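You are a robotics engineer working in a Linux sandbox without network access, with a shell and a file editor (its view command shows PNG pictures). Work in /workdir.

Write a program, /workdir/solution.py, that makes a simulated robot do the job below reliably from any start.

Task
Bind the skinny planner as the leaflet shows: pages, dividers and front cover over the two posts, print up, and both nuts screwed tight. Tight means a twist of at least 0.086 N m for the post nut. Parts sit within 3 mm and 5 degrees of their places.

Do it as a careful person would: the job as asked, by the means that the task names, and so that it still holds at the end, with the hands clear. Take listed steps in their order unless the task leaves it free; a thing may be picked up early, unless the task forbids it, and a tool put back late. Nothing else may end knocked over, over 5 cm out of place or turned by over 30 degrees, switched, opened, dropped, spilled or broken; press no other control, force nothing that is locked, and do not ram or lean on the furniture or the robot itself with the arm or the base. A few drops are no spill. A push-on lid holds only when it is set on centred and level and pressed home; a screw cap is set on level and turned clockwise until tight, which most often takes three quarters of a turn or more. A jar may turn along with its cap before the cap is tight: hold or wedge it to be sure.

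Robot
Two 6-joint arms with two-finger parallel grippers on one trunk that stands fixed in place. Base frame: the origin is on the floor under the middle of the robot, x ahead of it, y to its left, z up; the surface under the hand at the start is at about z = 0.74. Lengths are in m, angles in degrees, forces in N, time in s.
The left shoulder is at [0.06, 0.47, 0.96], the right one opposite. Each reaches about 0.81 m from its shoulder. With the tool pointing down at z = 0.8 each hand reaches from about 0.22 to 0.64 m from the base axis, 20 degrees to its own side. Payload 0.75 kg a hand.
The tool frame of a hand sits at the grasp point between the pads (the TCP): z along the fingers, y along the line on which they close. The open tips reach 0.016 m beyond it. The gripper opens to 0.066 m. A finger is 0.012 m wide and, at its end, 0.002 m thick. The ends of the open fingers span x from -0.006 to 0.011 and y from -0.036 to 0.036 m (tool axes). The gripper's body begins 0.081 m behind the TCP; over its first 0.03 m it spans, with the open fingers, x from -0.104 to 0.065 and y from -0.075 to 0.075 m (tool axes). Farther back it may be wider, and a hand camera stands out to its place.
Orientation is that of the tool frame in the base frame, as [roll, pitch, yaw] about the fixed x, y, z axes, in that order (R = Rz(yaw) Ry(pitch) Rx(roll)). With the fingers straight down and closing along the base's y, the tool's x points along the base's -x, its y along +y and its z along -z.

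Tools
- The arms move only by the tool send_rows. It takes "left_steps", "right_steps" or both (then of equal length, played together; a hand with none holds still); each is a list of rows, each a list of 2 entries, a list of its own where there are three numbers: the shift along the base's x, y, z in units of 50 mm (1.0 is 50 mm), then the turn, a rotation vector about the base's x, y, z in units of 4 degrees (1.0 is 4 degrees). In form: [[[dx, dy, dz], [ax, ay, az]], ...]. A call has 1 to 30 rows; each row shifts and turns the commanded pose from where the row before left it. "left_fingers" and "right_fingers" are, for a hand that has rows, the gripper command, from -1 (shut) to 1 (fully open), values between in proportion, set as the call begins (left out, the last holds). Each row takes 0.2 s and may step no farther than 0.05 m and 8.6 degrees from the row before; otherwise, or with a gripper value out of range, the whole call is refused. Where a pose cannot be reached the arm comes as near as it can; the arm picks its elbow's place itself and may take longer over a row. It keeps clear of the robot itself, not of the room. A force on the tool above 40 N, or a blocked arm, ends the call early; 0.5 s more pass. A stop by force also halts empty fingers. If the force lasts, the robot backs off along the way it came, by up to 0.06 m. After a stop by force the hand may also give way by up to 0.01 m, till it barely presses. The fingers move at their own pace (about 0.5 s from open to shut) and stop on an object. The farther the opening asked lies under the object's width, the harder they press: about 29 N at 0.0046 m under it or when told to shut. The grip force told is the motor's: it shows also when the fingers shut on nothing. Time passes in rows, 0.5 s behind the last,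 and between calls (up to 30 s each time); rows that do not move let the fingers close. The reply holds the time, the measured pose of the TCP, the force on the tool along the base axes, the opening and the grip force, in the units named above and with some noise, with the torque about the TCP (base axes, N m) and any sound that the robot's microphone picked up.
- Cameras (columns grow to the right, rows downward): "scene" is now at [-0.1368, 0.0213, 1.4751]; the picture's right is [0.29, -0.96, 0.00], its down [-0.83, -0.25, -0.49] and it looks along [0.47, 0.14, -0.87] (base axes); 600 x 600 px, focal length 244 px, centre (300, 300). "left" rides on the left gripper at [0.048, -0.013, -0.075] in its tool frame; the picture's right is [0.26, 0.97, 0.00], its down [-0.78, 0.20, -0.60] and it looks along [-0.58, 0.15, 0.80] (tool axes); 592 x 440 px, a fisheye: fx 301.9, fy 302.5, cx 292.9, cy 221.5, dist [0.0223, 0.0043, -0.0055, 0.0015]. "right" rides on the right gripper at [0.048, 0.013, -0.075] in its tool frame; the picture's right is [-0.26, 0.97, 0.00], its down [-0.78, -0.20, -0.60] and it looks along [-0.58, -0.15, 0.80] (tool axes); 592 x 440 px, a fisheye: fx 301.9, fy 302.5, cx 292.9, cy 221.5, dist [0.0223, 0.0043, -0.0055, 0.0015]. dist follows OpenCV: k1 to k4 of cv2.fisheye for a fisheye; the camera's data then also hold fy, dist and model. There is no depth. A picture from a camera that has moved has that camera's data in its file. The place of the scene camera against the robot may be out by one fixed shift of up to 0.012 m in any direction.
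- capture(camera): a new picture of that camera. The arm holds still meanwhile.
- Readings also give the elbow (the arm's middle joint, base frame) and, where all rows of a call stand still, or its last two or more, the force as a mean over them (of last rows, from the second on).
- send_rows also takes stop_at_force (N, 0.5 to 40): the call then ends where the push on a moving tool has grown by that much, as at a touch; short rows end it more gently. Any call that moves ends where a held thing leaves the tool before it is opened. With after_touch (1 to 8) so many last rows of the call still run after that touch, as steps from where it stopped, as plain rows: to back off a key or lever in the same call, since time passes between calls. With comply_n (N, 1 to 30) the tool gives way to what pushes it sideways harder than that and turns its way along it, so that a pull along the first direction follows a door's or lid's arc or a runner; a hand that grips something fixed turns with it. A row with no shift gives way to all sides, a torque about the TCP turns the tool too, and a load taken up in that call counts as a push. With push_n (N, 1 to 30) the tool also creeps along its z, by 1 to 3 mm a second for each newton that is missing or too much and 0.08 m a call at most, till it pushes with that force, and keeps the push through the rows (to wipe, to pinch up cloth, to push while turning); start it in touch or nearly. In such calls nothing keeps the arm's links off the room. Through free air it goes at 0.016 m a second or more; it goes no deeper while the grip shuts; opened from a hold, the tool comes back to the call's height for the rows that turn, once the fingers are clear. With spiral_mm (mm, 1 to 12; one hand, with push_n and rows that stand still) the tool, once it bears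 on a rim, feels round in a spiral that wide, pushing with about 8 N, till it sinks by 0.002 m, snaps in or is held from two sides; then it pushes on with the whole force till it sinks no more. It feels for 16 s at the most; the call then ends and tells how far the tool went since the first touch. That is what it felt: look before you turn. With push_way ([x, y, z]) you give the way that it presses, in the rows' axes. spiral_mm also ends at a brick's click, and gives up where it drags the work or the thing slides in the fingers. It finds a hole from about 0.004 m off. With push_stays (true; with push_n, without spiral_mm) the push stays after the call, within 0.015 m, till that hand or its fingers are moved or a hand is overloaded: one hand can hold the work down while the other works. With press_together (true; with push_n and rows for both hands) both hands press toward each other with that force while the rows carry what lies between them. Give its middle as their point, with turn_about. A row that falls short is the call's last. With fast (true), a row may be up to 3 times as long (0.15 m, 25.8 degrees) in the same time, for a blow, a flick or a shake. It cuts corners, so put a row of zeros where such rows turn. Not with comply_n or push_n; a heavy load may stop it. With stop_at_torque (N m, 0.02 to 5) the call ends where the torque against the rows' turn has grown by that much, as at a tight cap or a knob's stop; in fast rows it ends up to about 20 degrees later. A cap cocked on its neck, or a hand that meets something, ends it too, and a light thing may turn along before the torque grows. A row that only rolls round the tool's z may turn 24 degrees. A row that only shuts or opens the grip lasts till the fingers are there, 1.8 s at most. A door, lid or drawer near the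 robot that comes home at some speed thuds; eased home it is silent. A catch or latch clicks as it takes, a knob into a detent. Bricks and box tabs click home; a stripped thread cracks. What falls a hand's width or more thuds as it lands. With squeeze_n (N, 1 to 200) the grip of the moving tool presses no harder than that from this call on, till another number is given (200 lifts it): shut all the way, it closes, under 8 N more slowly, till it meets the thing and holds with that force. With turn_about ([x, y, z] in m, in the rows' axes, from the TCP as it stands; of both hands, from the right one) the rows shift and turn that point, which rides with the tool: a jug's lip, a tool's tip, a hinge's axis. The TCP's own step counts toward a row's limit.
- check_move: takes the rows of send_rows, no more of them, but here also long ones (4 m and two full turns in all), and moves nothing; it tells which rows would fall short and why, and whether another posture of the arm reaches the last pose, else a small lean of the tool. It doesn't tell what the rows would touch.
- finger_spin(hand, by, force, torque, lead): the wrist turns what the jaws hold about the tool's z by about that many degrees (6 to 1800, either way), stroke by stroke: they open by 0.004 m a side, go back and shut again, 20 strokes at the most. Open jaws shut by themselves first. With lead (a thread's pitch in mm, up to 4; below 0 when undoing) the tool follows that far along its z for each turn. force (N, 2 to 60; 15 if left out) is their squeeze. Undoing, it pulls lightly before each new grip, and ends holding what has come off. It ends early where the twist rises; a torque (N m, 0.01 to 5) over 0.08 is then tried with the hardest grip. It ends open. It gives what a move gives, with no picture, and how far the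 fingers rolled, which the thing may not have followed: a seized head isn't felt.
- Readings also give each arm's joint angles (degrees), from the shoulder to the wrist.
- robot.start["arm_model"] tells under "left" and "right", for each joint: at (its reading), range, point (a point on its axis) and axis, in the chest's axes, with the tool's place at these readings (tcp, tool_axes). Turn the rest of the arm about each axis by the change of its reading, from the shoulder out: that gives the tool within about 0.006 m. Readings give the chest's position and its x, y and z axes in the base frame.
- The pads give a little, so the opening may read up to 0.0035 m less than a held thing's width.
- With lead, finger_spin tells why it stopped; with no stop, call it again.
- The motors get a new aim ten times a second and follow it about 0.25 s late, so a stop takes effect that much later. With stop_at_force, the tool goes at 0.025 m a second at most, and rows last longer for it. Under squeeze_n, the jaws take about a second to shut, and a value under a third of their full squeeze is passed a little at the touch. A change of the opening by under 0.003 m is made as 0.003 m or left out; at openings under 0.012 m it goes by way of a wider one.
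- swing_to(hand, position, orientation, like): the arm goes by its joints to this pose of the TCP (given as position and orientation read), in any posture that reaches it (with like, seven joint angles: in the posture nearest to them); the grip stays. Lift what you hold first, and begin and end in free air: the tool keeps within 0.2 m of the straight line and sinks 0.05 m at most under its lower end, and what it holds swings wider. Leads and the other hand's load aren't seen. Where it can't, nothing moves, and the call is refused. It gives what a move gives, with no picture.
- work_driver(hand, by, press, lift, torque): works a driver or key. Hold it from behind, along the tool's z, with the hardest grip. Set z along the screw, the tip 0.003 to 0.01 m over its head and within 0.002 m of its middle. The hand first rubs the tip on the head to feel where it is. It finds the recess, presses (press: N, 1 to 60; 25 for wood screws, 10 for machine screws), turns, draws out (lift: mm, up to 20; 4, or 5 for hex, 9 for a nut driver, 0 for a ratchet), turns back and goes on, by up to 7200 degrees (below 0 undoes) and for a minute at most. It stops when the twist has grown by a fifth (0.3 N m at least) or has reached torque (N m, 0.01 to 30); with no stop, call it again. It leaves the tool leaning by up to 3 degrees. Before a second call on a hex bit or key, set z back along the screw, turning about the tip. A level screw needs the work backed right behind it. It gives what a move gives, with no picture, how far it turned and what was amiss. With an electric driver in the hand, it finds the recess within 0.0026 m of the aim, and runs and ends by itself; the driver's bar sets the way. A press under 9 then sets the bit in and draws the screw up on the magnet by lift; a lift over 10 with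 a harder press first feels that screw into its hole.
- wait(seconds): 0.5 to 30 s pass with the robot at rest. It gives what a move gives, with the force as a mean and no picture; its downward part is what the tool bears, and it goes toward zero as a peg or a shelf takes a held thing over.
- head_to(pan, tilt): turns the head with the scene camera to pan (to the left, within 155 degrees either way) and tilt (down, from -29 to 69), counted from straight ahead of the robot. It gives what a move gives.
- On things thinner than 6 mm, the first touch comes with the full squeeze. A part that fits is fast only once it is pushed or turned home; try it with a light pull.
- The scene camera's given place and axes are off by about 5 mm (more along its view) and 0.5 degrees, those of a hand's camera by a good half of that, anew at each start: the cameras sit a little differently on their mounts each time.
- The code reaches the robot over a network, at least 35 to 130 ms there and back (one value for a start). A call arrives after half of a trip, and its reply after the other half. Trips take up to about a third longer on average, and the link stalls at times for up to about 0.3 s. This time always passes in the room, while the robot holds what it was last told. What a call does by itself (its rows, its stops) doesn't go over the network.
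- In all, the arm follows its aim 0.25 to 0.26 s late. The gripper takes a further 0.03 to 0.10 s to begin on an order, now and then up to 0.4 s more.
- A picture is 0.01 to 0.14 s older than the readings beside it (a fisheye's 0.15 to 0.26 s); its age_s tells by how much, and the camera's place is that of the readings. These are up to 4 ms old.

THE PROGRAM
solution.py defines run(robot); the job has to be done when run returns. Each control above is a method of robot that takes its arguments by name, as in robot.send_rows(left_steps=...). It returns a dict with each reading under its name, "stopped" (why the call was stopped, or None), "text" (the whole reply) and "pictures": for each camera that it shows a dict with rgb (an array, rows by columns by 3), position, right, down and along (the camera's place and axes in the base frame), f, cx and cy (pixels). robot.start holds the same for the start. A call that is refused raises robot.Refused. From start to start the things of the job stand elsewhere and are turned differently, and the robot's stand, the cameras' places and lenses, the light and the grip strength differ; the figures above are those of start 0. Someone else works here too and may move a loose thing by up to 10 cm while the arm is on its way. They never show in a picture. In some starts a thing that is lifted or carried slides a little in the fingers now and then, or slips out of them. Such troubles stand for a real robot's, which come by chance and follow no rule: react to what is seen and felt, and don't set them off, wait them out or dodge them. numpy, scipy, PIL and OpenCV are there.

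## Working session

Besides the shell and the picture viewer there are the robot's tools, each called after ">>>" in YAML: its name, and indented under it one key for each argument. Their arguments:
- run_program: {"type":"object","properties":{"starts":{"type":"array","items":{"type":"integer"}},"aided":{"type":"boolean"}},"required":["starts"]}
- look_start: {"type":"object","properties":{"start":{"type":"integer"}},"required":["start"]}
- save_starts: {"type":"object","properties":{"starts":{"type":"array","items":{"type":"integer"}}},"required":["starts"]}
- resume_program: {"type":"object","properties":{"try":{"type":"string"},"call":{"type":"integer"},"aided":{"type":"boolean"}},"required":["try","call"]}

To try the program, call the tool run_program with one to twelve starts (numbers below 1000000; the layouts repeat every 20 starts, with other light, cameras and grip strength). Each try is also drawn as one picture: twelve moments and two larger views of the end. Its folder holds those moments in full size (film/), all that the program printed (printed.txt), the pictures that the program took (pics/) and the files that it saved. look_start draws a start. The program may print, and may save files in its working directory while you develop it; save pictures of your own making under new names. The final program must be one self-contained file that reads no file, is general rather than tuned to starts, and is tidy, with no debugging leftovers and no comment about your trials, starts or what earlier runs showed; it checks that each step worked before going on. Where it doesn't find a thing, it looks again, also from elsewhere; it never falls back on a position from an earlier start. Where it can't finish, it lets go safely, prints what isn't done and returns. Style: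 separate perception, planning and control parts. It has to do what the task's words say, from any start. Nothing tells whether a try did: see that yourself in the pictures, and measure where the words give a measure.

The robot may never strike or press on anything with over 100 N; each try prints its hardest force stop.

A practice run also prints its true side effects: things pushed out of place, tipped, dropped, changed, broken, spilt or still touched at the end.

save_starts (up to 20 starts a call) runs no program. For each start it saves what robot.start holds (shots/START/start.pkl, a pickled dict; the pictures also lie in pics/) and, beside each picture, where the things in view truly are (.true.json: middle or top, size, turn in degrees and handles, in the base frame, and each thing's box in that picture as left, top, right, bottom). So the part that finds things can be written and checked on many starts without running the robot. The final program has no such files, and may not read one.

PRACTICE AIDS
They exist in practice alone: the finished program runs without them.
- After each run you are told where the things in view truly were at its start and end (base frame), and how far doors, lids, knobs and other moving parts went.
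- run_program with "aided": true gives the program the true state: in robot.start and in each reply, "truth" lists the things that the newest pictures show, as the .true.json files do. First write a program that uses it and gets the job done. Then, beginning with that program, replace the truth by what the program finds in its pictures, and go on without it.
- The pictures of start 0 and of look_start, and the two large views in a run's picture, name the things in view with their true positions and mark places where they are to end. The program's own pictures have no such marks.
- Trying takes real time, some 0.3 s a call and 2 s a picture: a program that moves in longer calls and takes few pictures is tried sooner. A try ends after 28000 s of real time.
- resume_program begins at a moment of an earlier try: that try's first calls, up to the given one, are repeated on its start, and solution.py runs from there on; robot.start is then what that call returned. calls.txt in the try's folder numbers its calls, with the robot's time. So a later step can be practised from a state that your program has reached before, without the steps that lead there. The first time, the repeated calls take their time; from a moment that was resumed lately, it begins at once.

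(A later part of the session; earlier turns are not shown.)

```bash
cd /workdir && cat src/h_arm.py src/i_find.py
```

```text
# ======================================================================================
# Control: one arm
# ======================================================================================

class Setback(Exception):
    """A step didn't work out as planned."""


def take_picture(robot, camera, gains=1.0):
    return Picture(robot.capture(camera=camera)["pictures"][camera], gains)


class Arm:
    """Moves one hand to true poses and takes pictures with its camera.

    A joint trails its aim by its friction, so each aim leads the wanted angle by that much.
    """
    FRICTION = np.array([0.3, 0.8, 0.55, 0.3, 0.35, 0.45]) * DEG
    RUN_UP = np.array([1.5, 1.5, 1.5, 1.5, -1.5, 1.5]) * DEG
    STIFFNESS = np.array([200.0, 200, 200, 40, 40, 40])
    SHOULDER, WRIST = np.eye(6)[[1, 5]]

    def __init__(self, robot, hand):
        self.robot, self.hand = robot, hand
        start = robot.start
        chest = pose(nearest_rotation(np.array(start["chest axes"]).T), start["chest position"])
        self.chain = Chain(start["arm_model"][hand], chest)
        self.read(start)
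        self.aim = solve_angles(self.chain.forward, pose(DOWN[:3, :3], start[hand + "_position"]), self.angles)[0]
        self.grip(FULL_OPENING)
        self.bias = self.aim - self.angles
        picture = take_picture(robot, hand)
        self.gains = white_balance(picture)
        self.told_mount = inverse(self.chain.forward(self.angles)[0]) @ picture.pose
        self.model = ArmModel(self.chain, self.told_mount)
        self.mounts = []

    @property
    def tool(self):
        return self.model.tool(self.angles)

    def read(self, reply):
        reading = pose(Rotation.from_euler("xyz", reply[self.hand + "_orientation"], degrees=True).as_matrix(),
                       reply[self.hand + "_position"])
        joints = np.radians(reply[self.hand + "_joint angles"])[self.chain.real]
        self.angles = solve_angles(self.chain.forward, reading, joints)[0]
        self.opening = reply[self.hand + "_grip_width"]
        self.reply = reply

    def holds(self, part):
        return abs(self.opening - part.width + 1 * MM) < 3 * MM

    def look(self, learn_mount=False):
        """A picture taken at rest, with the camera's true pose and the fingers masked."""
        for _ in range(4):
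            picture = take_picture(self.robot, self.hand, self.gains)
            reading = picture.pose @ inverse(self.told_mount)
            at_rest = is_near(reading, self.chain.forward(self.angles)[0], 0.35 * MM)
            self.angles = solve_angles(self.chain.forward, reading, self.angles)[0]
            if at_rest:
                break
        mount = fit_mount(picture, reading, self.opening) if learn_mount else None
        if mount is not None:
            self.mounts.append(mount[:3, 3])
            self.model.mount = pose(self.told_mount[:3, :3], np.median(self.mounts, 0))
        picture.pose = self.model.camera(self.angles)
        hide_fingers(picture, self.model.camera_in_tool(), self.opening)
        return picture

    def rows(self, aims):
        poses = [self.chain.forward(aim)[0] for aim in [self.aim, *aims]]
        steps = [difference(to, start) for start, to in zip(poses, poses[1:])]
        rows = [[(step[:3] / (50 * MM)).tolist(), (step[3:] / (4 * DEG)).tolist()] for step in steps]
        return {self.hand + "_steps": rows}

    def short_steps(self, aims):
        """The aims, with more between them where a row would go too far. A mere roll may go farther."""
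        steps = []
        for start, to in zip([self.aim, *aims], aims):
            step = difference(self.chain.forward(to)[0], self.chain.forward(start)[0])
            most = 23 * DEG if np.allclose(to[:5], start[:5], 0, 1e-7) else 7.5 * DEG
            count = 1 + int(max(np.linalg.norm(step[:3]) / (45 * MM), np.linalg.norm(step[3:]) / most))
            steps += list(np.linspace(start, to, count + 1)[1:])
        return steps

    def send(self, aims, **options):
        """Plays the joint aims, one to a row; tells whether they ran to their end."""
        aims = self.short_steps(aims)
        for first in range(0, len(aims), 30):
            batch = aims[first:first + 30]
            self.read(self.robot.send_rows(**self.rows(batch), **options))
            self.aim = batch[-1]
            if self.reply["stopped"] or "commanded pose is now" in self.reply["text"]:
                self.aim, self.bias = self.angles.copy(), np.zeros(6)
                return False
        return True

    def follow(self, path, rest=0, trust=1.0):
        """Takes the joints along a path. `trust` is how far the aim is then corrected by the readings."""
        lead = np.clip(self.aim - self.bias - self.angles, -self.FRICTION, self.FRICTION)
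        aims = []
        for start, to in zip([self.angles, *path], path):
            lead = np.clip(lead + 4 * (to - start), -self.FRICTION, self.FRICTION)
            aims.append(to + lead + self.bias)
        if not self.send(aims + aims[-1:] * rest):
            raise Setback(f"the {self.hand} arm fell short ({self.reply['stopped'] or 'out of reach'})")
        self.bias = self.bias + trust * (path[-1] - self.angles)

    def angles_for(self, goal):
        angles = self.model.reach(goal)
        if angles is None:
            raise Setback(f"the {self.hand} arm can't reach {np.round(goal[:3, 3], 3)}")
        return angles

    def move(self, *goals, pace=30 * MM, rest=0, trust=1.0):
        """Goes in straight lines through the goals, by at most `pace` a row."""
        path = [self.angles]
        for goal in goals:
            path += straight_path(self.model, path[-1], self.angles_for(goal), pace)
        self.follow(path[1:], rest, trust)

    def accepts(self, *goals):
        """Whether the robot would let the hand go through the goals."""
        path = [self.angles]
        for goal in goals:
            line = straight_path(self.model, path[-1], self.angles_for(goal), 50 * MM)
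            path += line[::-(len(line) // (30 // len(goals)) + 1)][::-1]
        reply = self.robot.check_move(**self.rows([angles + self.bias for angles in path[1:]]))
        return "every row is in reach" in reply["text"]

    def rise(self, rest=0):
        """Goes straight up to the height for travelling."""
        if lifted(self.tool)[2, 3] > self.tool[2, 3] + 8 * MM:
            above = solve_angles(self.model.forward, lifted(self.tool), self.angles)[0]
            self.follow(straight_path(self.model, self.angles, above, 10 * MM), rest)

    def travel(self, tool):
        """Goes to the pose above the given one and comes to rest there."""
        self.rise()
        self.move(lifted(tool), rest=3)

    def run_up(self, angles, trust):
        """Comes to the angles from above with all joints moving, which lands them most alike."""
        shares = (1, 1, 0.5, 0.25, 0.12, 0.05, 0)
        self.follow([angles - share * self.RUN_UP for share in shares], 3, trust)

    def settle(self, angles, is_there):
        for trust in [0.6] + [0.4] * 11:
            self.run_up(angles, trust)
            if is_there():
                return

    def set_on(self, goal, points):
        """Brings points of the load (in the tool frame) to where the goal has them, and 5 mm deeper.

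        The last stretch is made by the shoulder alone, so that no other joint can slip.
        """
        angles = self.angles_for(goal)
        upward = self.SHOULDER / self.model.forward(angles)[1][2, 1]

        def height():
            return (self.tool - goal)[2, 3]

        def is_there():
            arrival = self.model.tool(self.angles - height() * upward)
            misses = np.linalg.norm((carry(arrival, points) - carry(goal, points))[:, :2], axis=1)
            return misses.max() < 0.5 * MM and height() > 0.7 * MM

        self.move(shift(z=20 * MM) @ goal)
        self.run_up(angles + 7 * MM * upward, 1.0)
        self.settle(angles + 3 * MM * upward, is_there)
        way = (height() + 5 * MM) * upward
        self.follow([self.angles - share * way for share in np.linspace(0.2, 1, 5)], 2, 0.0)

    def pressing(self, force):
        """What to add to the aim so that the soft joints press the tool down with a force."""
        return -force * self.chain.forward(self.angles)[1][2] / self.STIFFNESS

    def fingers(self, opening):
        return {self.hand + "_fingers": float(np.clip(2 * opening / FULL_OPENING - 1, -1, 1))}

    def grip(self, opening, **options):
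        self.send([self.aim] * 3, **self.fingers(opening), **options)
# ======================================================================================
# Control: finding things with both arms
# ======================================================================================

class Crew:
    """The two arms, of which one works while the other is parked, and what they have seen."""
    OVERVIEW_Z = 1.02
    SWEEP = [shift(x, y) for x, y in product((0.34, 0.46), (0.25, 0.0, 0.5, -0.25, 0.7))]
    CALIBRATION_VIEWS = [(0, 0, 0.84, 0), (0.02, 0.03, 0.816, 70), (0.02, -0.03, 0.816, -70), (0.03, 0, 0.816, 0)]

    def __init__(self, robot):
        self.robot = robot
        self.arms = [Arm(robot, hand) for hand in ("left", "right")]
        self.scene_gains = white_balance(Picture(robot.start["pictures"]["scene"]))
        self.at_work = list(self.arms)
        self.arm = None
        self.bench = Bench()
        self.lost_at = {}

    def park(self, but=None):
        for arm in [arm for arm in self.at_work if arm is not but]:
            arm.travel(flat_pose(0.27, 0.85 * arm.chain.shoulder[1, 3], 0.97, 0) @ DOWN)
            self.at_work.remove(arm)

    def use(self, arm):
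        self.park(but=arm)
        self.arm, self.at_work = arm, [arm]
        return arm

    def look_from(self, view, arm=None):
        """A picture with the tool at a pose, by the nearer arm if none is given; None if it's out of reach."""
        arm = arm or min(self.arms, key=lambda arm: apart(view, arm.chain.shoulder))
        if strain(arm.model, view) == np.inf or not self.use(arm).accepts(lifted(arm.tool), view):
            return None
        arm.travel(view)
        return arm.look(learn_mount=not arm.model.landmarks)

    def overview(self, centre):
        return self.look_from(flat_pose(max(centre[0, 3] - 0.085, 0.26), centre[1, 3], self.OVERVIEW_Z, 0) @ DOWN)

    def spot(self, picture, part, area):
        """Places where a picture from afar seems to show the part, other than those known."""
        bench = self.bench
        if part is not NUT:
            return spot_sheets(picture, part, bench.usual_height(part), area, PLAUSIBLE, part is not bench.top)
        return [place for place in spot_nuts(picture, bench.usual_height(NUT), area)
                if all(apart(place, other) > 20 * MM for other in bench.places[NUT] + bench.posts())]

    def survey(self, centre):
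        """Notes the sheets that lie round a place, their tray and the nut in it."""
        picture, bench, area = self.overview(centre), self.bench, area_round(centre, 0.24)
        if picture is None:
            return
        for part in LEAFLET_ORDER:
            if not bench.places[part] and part not in bench.bound:
                bench.places[part] = spot_sheets(picture, part, bench.usual_height(part), area, SURE)[:1]
        sheets = [place for part in LEAFLET_ORDER for place in bench.places[part] if apart(place, centre) < 0.2]
        tray = spot_tray(picture, [sheet @ inverse(slot) for sheet, slot in product([centre, *sheets], TRAY_SLOTS)])
        if tray is not None:
            bench.note_tray(tray)
            bench.places[NUT] += [place for place in self.spot(picture, NUT, area)
                                  if bench.ground(place[None, :3, 3], 3 * MM)[0] == TRAY_FLOOR_Z][:1]

    def sight_tray(self, arm, guess):
        """Measures a tray from above the side that faces the planner; gives the best pose known."""
        side = np.sign((inverse(guess) @ self.bench.planner)[1, 3])
        guesses = [guess @ flat_pose(x * MM, y * MM, 0, 0) for x, y in product((0, -20, 20), repeat=2)]
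        for x, y, yaw in ((0, 0.13, 75), (-0.05, 0.15, 55), (0, 0.19, 90)):
            view = at_height(guess @ flat_pose(x, side * y, 0, -side * yaw * DEG), self.OVERVIEW_Z - 0.03)
            picture = self.look_from(view @ DOWN, arm)
            tray = None if picture is None else spot_tray(picture, guesses)
            if tray is not None:
                self.bench.note_tray(tray)
                return tray
        return guess

    def learn_from(self, picture, fit, z):
        """Lets the arm learn from a sheet that lies level at a known height; gives the sheet's pose."""
        arm = self.arm
        if not arm.model.landmarks or tilt_of(fit.place) > 1.5 * DEG or abs(fit.place[2, 3] - z) > 3 * MM:
            return fit.place
        landmark = Landmark(levelled(fit.place, z), z)
        arm.model.learn(landmark, arm.angles, fit)
        picture.pose = arm.model.camera(arm.angles)
        return landmark.place

    def measure(self, picture, part, guess):
        """The pose of a part near the guess in a close picture; or None."""
        bench = self.bench
        if part is not NUT:
            fit = sight_sheet(picture, part, guess)
            return None if fit is None else self.learn_from(picture, fit, bench.usual_height(part))
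        for place in sight_nuts(picture, guess, 0.11):
            if all(apart(place, post) > 10 * MM for post in bench.posts()):
                z = bench.ground(place[None, :3, 3])[0] + NUT.thickness
                return seen_at_height(picture, place, z) if abs(z - place[2, 3]) < 5 * MM else place
        return None

    def inspect(self, part, guess):
        picture = self.look_from(flat_pose(max(guess[0, 3] + 0.01, 0.25), guess[1, 3], 0.84, 0) @ DOWN)
        return None if picture is None else self.measure(picture, part, guess)

    def look_round(self, part, centre):
        """Yields the places of a part that an overview hints at and a close look bears out."""
        picture = self.overview(centre)
        for guess in [] if picture is None else self.spot(picture, part, area_round(centre, 0.2))[:2]:
            place = self.inspect(part, guess)
            if place is not None:
                yield place

    def hunt(self, part):
        """Yields the places of a part that may be anywhere, beginning with the head camera's hints."""
        self.park()
        scene = take_picture(self.robot, "scene", self.scene_gains)
        for centre in self.spot(scene, part, WORK_AREA)[:2] + self.SWEEP:
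            yield from self.look_round(part, centre)

    def whereabouts(self, part):
        """Yields places of a loose part: near where it was lost, where it was seen, then anywhere."""
        if part in self.lost_at:
            yield from self.look_round(part, self.lost_at.pop(part))
        known = self.bench.places[part]
        while known:
            place = known.pop(0)
            yield place
            yield from self.look_round(part, place)
        yield from self.hunt(part)

    def find(self, part):
        for place in self.hunt(part):
            return levelled(place, self.bench.usual_height(part))
        raise Setback(f"the {part.name} can't be found")

    def calibrate(self, part):
        """Finds a sheet and learns the errors of the arm next to it from several views; gives its pose."""
        place = self.find(part)
        arm, landmark = self.arm, Landmark(place, place[2, 3])
        for x, y, z, yaw in self.CALIBRATION_VIEWS:
            view = at_height(shift(x, y) @ flat_pose(*landmark.place[:3, 3], yaw * DEG), z) @ DOWN
            if strain(arm.model, view) < np.inf and arm.accepts(view):
                arm.travel(view)
                fit = sight_sheet(arm.look(learn_mount=True), part, landmark.place)
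                if fit is not None:
                    arm.model.learn(landmark, arm.angles, fit)
        if len(landmark.sightings) < 2 or arm.model.worst_miss(landmark) > 1.5 * MM:
            arm.model.forget(landmark)
            raise Setback(f"the views of the {part.name} don't agree")
        return landmark.place
```

```bash
cd /workdir && cat src/f_model.py dev/trace.py dev/tv.sh dev/mont.py
```

```text
# ======================================================================================
# Planning: the arm's geometry
# ======================================================================================

class Chain:
    """An arm's six joints as the robot reads them, in the base frame."""

    def __init__(self, model, chest):
        self.real = real = [k for k, (low, high) in enumerate(model["range"]) if high > low]
        self.rest = np.radians(model["at"])[real]
        self.limits = np.radians(model["range"])[real]
        self.axes = unit(np.array(model["axis"])[real]) @ chest[:3, :3].T
        self.points = carry(chest, np.array(model["point"])[real])
        self.tool = chest @ pose(nearest_rotation(np.array(model["tool_axes"]).T), model["tcp"])
        shoulder, elbow, wrist = self.points[[1, 2, 4]]
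        self.shoulder = shift(*shoulder)
        self.span = np.linalg.norm(elbow - shoulder) + np.linalg.norm(wrist - elbow)
        self.wrist = carry(inverse(self.tool), wrist)

    def forward(self, angles):
        """The tool's pose, and how it shifts and turns with each joint."""
        link, axes, points = np.eye(4), [], []
        for axis, point, rotation in zip(self.axes, self.points, turn(self.axes * (angles - self.rest)[:, None])):
            axes.append(link[:3, :3] @ axis)
            points.append(carry(link, point))
            link = link @ pose(rotation, point - rotation @ point)
        tool = link @ self.tool
        return tool, np.hstack([np.cross(axes, tool[:3, 3] - points), axes]).T


def solve_angles(forward, goal, near):
    """Joint angles close to `near` that bring the tool to the goal, and whether they do."""
    angles = np.array(near, float)
    for _ in range(30):
        tool, slope = forward(angles)
        miss = difference(goal, tool)
        if np.abs(miss).max() < 1e-6:
            break
        step = np.linalg.solve(slope.T @ slope + 1e-6 * np.eye(6), slope.T @ miss)
        angles += step * min(1, 0.3 / np.abs(step).max())
    return angles, np.abs(miss).max() < 1e-4


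@dataclass
class Landmark:
    """A level thing that stood still while it was seen, once or more, as (angles, fit)."""
    place: np.ndarray
    height: float
    sightings: list = field(default_factory=list)


class ArmModel:
    """Where a hand and its camera truly are, learnt from the landmarks that the camera sees.

    The unknowns are each joint's offset, how far it sags under its lever, and the camera's mount.
    """
    SPREAD = np.r_[np.array([0.3, 1.5, 1.5, 3, 3, 5]) * DEG, [1.5 * DEG] * 6, [1 * MM] * 3, [0.25 * DEG] * 3]
    POSTURE = np.array([32, 92, 0, 55]) * DEG
    SIGHTING_SPREAD = np.array([0.2 * MM, 0.2 * MM, 0.3 * MM, 0.3 * DEG, 0.2 * DEG, 0.1 * DEG])
    HEIGHT_SPREAD = 0.5 * MM

    def __init__(self, chain, mount):
        self.chain = chain
        self.mount = mount
        self.errors = np.zeros(len(self.SPREAD))
        self.landmarks = []

    def levers(self, angles):
        return self.chain.forward(angles)[1][2]

    def forward(self, angles):
        return self.chain.forward(angles + self.errors[:6] + self.errors[6:12] * self.levers(angles))

    def tool(self, angles):
        return self.forward(angles)[0]

    def camera_in_tool(self):
        return self.mount @ nudge(self.errors[12:])

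    def camera(self, angles):
        return self.tool(angles) @ self.camera_in_tool()

    def reach(self, goal):
        """The elbow-up joint angles for a true pose of the tool, or None."""
        chain = self.chain
        if np.linalg.norm(carry(goal, chain.wrist) - chain.shoulder[:3, 3]) > chain.span:
            return None
        bearings = [np.arctan2(*(place - chain.shoulder)[1::-1, 3]) for place in (goal, chain.tool)]
        seed = np.r_[chain.rest[0] + chain.axes[0, 2] * wrapped(bearings[0] - bearings[1]), self.POSTURE, 0]
        tool, slope = self.forward(seed)
        seed[5] = slope[5, 5] * wrapped(yaw_of(goal) - yaw_of(tool))
        angles, reached = solve_angles(self.forward, goal, seed)
        angles = wrapped(angles)
        return angles if reached and self.leeway(angles) > 0 else None

    def leeway(self, angles):
        """How far the tightest joint is from its stop, a straight elbow or a straight wrist."""
        low, high = self.chain.limits.T
        return min((angles - low).min(), (high - angles).min(), (angles[2] - 16 * DEG) / 2, angles[4] - 4 * DEG)

    def learn(self, landmark, angles, fit):
        """Adds a sighting, then adjusts the arm's errors and the landmarks' places together."""
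        if not landmark.sightings:
            self.landmarks.append(landmark)
        landmark.sightings.append((angles, fit))
        for _ in range(3):
            self.adjust()

    def forget(self, landmark):
        self.landmarks = [other for other in self.landmarks if other is not landmark]
        self.errors[:] = 0
        for _ in range(5):
            self.adjust()

    def worst_miss(self, landmark):
        misses = [self.sighting_miss(landmark.place, *sighting)[0] for sighting in landmark.sightings]
        return np.linalg.norm(np.array(misses)[:, :3], axis=1).max()

    def adjust(self):
        count = len(self.errors)
        size = count + 4 * len(self.landmarks)
        normal, pull = np.zeros((size, size)), np.zeros(size)
        normal[:count, :count] = np.diag(self.SPREAD ** -2.0)
        pull[:count] = -self.errors / self.SPREAD ** 2
        for first, landmark in zip(range(count, size, 4), self.landmarks):
            normal[first + 2, first + 2] += self.HEIGHT_SPREAD ** -2
            pull[first + 2] += (landmark.height - landmark.place[2, 3]) / self.HEIGHT_SPREAD ** 2
            unknowns = np.r_[:count, first:first + 4]
            for angles, fit in landmark.sightings:
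                miss, slope = self.sighting_miss(landmark.place, angles, fit)
                weight = np.linalg.inv(np.linalg.inv(fit.information + np.eye(6))
                                       + np.diag(self.SIGHTING_SPREAD ** 2))
                weight /= 1 + (miss @ weight @ miss) / 30 * (len(self.landmarks) > 1)
                normal[np.ix_(unknowns, unknowns)] += slope.T @ weight @ slope
                pull[unknowns] -= slope.T @ weight @ miss
        step = np.linalg.solve(normal, pull)
        self.errors += step[:count]
        for change, landmark in zip(step[count:].reshape(-1, 4), self.landmarks):
            landmark.place = flat_pose(*(np.r_[landmark.place[:3, 3], yaw_of(landmark.place)] + change))

    def sighting_miss(self, place, angles, fit):
        """How far a landmark lies from where it was seen, and how that changes with each unknown."""
        tool, joints = self.forward(angles)
        camera = tool @ self.camera_in_tool()
        back = place[:3, :3].T

        def felt_at_landmark(motions, centre):
            shifts = motions[:3] + np.cross(motions[3:].T, place[:3, 3] - centre).T
            return np.vstack([back @ shifts, back @ motions[3:]])

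        joints = felt_at_landmark(joints, tool[:3, 3])
        mount = felt_at_landmark(np.kron(np.eye(2), camera[:3, :3]), camera[:3, 3])
        own = felt_at_landmark(np.eye(6)[:, [0, 1, 2, 5]], place[:3, 3])
        slope = np.hstack([-joints, -joints * self.levers(angles), -mount, own])
        return as_vector(inverse(camera @ fit.in_camera) @ place), slope


def straight_path(model, start, end, pace):
    """Joint angles that take the tool along a straight line, by at most `pace` or 7 degrees a step."""
    ends = [model.tool(angles)[:3, 3] for angles in (start, end)]
    count = int(max(np.linalg.norm(ends[1] - ends[0]) / pace, np.abs(end - start).max() / (7 * DEG))) + 1
    while True:
        path = []
        for share in np.arange(1, count + 1) / count:
            between = start + share * (end - start)
            goal = pose(model.tool(between)[:3, :3], ends[0] + share * (ends[1] - ends[0]))
            angles, reached = solve_angles(model.forward, goal, between)
            path.append(angles if reached and model.leeway(angles) > 0 else between)
        tools = [model.tool(angles) for angles in [start, *path]]
        if count > 90 or all(np.linalg.norm(difference(b, a)[3:]) < 6.5 * DEG for a, b in zip(tools, tools[1:])):
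            return path
        count += 1 + count // 5
import pickle as _pickle, time as _time, traceback as _tb
cv2.setNumThreads(1)
np.set_printoptions(precision=1,suppress=True,linewidth=220)
class _Abort(BaseException): pass
_CAP_T,_CAP_S=1500,7
_S={'setbacks':0,'t':0.,'pic':0,'depth':0,'call':0,'truth':[]}
_out=None
def _log(*a):
    _out.write('%6.1f c%-4d p%-3d '%(_S['t'],_S['call'],_S['pic'])+'  '*_S['depth']+' '.join(str(x) for x in a)+'\n'); _out.flush()
def _sh(x):
    if isinstance(x,np.ndarray) and x.shape==(4,4):
        if x[2,2]<0: return 'T'+_sh(x@DOWN)
        return '<%.1f %.1f %.1f|%.1f %.1f %.1f>'%(*(x[:3,3]*1e3),*Rotation.from_matrix(x[:3,:3]).as_euler('xyz',degrees=True))
    if isinstance(x,Part): return x.name
    if isinstance(x,Arm): return x.hand
    if isinstance(x,Fit): return 'fit %.2f %s'%(x.support,_sh(x.place))
    if isinstance(x,Leg): return 'leg %.1f %s hold%s %s->%s %s'%(x.cost,x.arm.hand,_sh(x.hold),_sh(x.start),_sh(x.end),'last' if x.is_last else 'relay')
    if isinstance(x,Slide): return 'slide %.1f %s %s'%(x.cost,_sh(x.grip),_sh(x.way))
    if isinstance(x,(list,tuple)) and len(x)>6: return '[%d]'%len(x)
    if isinstance(x,(list,tuple)): return '['+', '.join(_sh(y) for y in x)+']'
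    if isinstance(x,(float,np.floating)): return '%.4g'%x
    if isinstance(x,(Picture,Binder,np.ndarray,Landmark)) or callable(x): return '.'
    return str(x)
def _wrap(owner,name,enter=False,extra=None,quiet=False):
    f=owner[name] if isinstance(owner,dict) else getattr(owner,name)
    def g(*a,**k):
        args=' '.join(s for s in map(_sh,a) if s!='.')
        if enter: _log('>',name,args)
        _S['depth']+=enter; t=_time.process_time()
        try: r=f(*a,**k)
        except Exception as e: _S['depth']-=enter; _log('!',name,type(e).__name__,e); raise
        _S['depth']-=enter; t=_time.process_time()-t
        if quiet and not r: return r
        if not enter or r is not None or extra: _log('=',name,'' if enter else args,'->',_sh(r),extra(*a) if extra else '','(%.0fs cpu)'%t if t>2 and not enter else '')
        return r
    if isinstance(owner,dict): owner[name]=g
    else: setattr(owner,name,g)
def _st(b,*a):
    A=b.arm; r=A.reply
    return 'tool%s w%.1f F%s'%(_sh(A.tool),A.opening*1e3,r[A.hand+'_wrist_force'])+(' grip'+_sh(b.load.grip) if b.load else '')
for _n in ('sight_sheet','sight_held','sight_posts','sight_nuts','spot_sheets','spot_nuts','spot_tray','sight_level_sheet','sight_nut_on_post'): _wrap(globals(),_n)
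for _n in ('bind_sheet','fit_nut','survey','find','thread_sheet','set_nut','nut_on','screw_down','put_down','wedge_planner','slide_planner','slide_home','overview'): _wrap(Binder,_n,True)
_wrap(Binder,'calibrate',True,lambda b,p:'err %s mount %s miss %.2f'%(b.arm.model.errors[:12]/DEG,b.arm.model.errors[12:15]*1e3,b.arm.model.worst_miss(b.arm.model.landmarks[-1])*1e3))
for _n in ('pick','look_with_load','lower_and_let_go'): _wrap(Binder,_n,False,_st)
for _n in ('choose_leg','choose_slide','sight_tray'): _wrap(Binder,_n)
_wrap(Binder,'note_if_bound',quiet=True)
_wb=Binder.wind_back
def _wind_back(b,*a):
    _wb(b,*a)
    if _S['truth']: _S['all']=True; b.robot.capture(camera=b.arm.hand); _S['all']=False
Binder.wind_back=_wind_back
_wrap(Binder,'take_hold_of_nut',False,_st); _wrap(Binder,'turn_nut',False,lambda b,*a:'Tz %.2f'%b.arm.reply[b.arm.hand+'_wrist_torque'][2])
_wrap(Arm,'set_on',False,lambda A,goal,p:'err %s'%(difference(A.tool,goal)*[1e3,1e3,1e3,57,57,57]))
_print=print
def print(*a):
    if a and str(a[0]).startswith('Setback'): _S['setbacks']+=1
    _log('PRINT',*a); _print(*a)
def _truth(T):
    out=[]
    for t in T:
        n=t['name']
        if not any(w in n for w in ('cover','block','divider','nut','tray','leaflet')): continue
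        same=[u for u in _S['truth'] if u['name']==n]
        u=min(same,key=lambda u:np.linalg.norm(np.subtract(u['centre'],t['centre']))) if same else None
        d=np.linalg.norm(np.subtract(u['centre'],t['centre'])) if u else 9
        if u is None or (n=='post nut' and len(same)<2 and d>.1): _S['truth'].append(dict(t)); new=True
        else:
            new=d>.0025 or abs((u['yaw']-t['yaw']+180)%360-180)>2 or abs(u['tilt']-t['tilt'])>2 or (_S.get('all') and (n=='back cover' or (n=='post nut' and t['centre'][2]>.765)))
            if new: u.update(t)
        if new: out.append('%s(%d,%d,%d|%d,t%d)'%(''.join(w[:4] for w in n.split()[:2]),*np.round(np.array(t['centre'])*1e3),t['yaw']+90,t['tilt']))
    if out: _log('TRUE',' '.join(out))
class Recorder:
    def __init__(s,robot):
        s._r=robot; s.start=robot.start; s.Refused=robot.Refused; s._f=open('log.pkl','wb'); s._put('start',{},robot.start)
    def _put(s,name,k,r):
        if isinstance(r,dict) and name!='start' and r.get('pictures'):
            r=dict(r,pictures={c:{k_:v for k_,v in p.items() if k_!='rgb'} for c,p in r['pictures'].items()})
        _pickle.dump((name,k,r),s._f); s._f.flush()
    def __getattr__(s,name):
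        def call(**k):
            _S['call']+=1
            if _S['t']>_CAP_T or _S['setbacks']>_CAP_S: raise _Abort('cap')
            try: r=getattr(s._r,name)(**k)
            except s.Refused as e: s._put(name,k,'Refused '+str(e)); _log('REFUSED',name,e); raise
            s._put(name,k,r); _S['t']=r.get('time',_S['t']); _S['pic']+=name=='capture'
            if name=='capture': _truth(r.get('truth',[]))
            odd=[l for l in r['text'].split('\n') if not l.startswith(('left','right','chest','head','time','truth','taken','every row'))]
            if odd and 'torque grew' not in odd[0]: _log('NOTE',name,' / '.join(odd)[:260])
            return r
        return call
_run=run
def run(robot):
    global _out
    _out=open('trace.txt','w')
    try: _run(Recorder(robot))
    except _Abort: _log('ABORTED by dev cap'); print('ABORTED by dev cap')
    except Exception: _log(_tb.format_exc()); raise
    _log('end cpu %.0f'%_time.process_time())
#!/bin/bash
# tv.sh RUN from to : compact trace view
sed -n "${2:-1},${3:-9999}p" /workdir/runs/$1/trace.txt | sed -e 's/ F\[[^]]*\]//; s/ c[0-9]* */ /; s/|0\.0 0\.0 /|/g; s/|-0\.0 -*0\.0 /|/g; s/|0\.0 -0\.0 /|/g; s/ -> None//; s/  */ /g; s/hold<0.0 0.0 0.0|0.0>/hold0/' | cut -c1-${4:-200}
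"""mont.py RUN cols scale p p p  (p = capture count column of trace.txt)"""
import sys,glob,os
from PIL import Image, ImageDraw
def pics(run):
    d=run if os.path.isdir(run) else '/workdir/runs/'+run
    fs=sorted(glob.glob(d+'/pics/*.png'),key=lambda f:int(os.path.basename(f).split('_')[0]))
    return [None]+[f for f in fs if not os.path.basename(f).startswith('000_')]
def mont(files,out='m.png',cols=3,scale=1.0,crop=None,labels=None):
    ims=[Image.open(f).convert('RGB') for f in files]
    if crop: ims=[i.crop(crop) for i in ims]
    w,h=max(i.width for i in ims),max(i.height for i in ims); w=int(w*scale);h=int(h*scale)
    W=Image.new('RGB',(cols*w,((len(ims)+cols-1)//cols)*h))
    for k,(i,f) in enumerate(zip(ims,labels or files)):
        i=i.resize((int(i.width*scale),int(i.height*scale)),Image.LANCZOS); ImageDraw.Draw(i).text((3,3),f.split('/')[-1],fill=(255,255,0))
        W.paste(i,((k%cols)*w,(k//cols)*h))
    W.save(out)
if __name__=='__main__':
    if os.path.exists('/workdir/m.png'): os.remove('/workdir/m.png')
    P=pics(sys.argv[1]); cols=int(sys.argv[2]); sc=float(sys.argv[3])
    mont([P[int(n)] for n in sys.argv[4:]],'/workdir/m.png',cols,sc,labels=['p'+n for n in sys.argv[4:]])
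```

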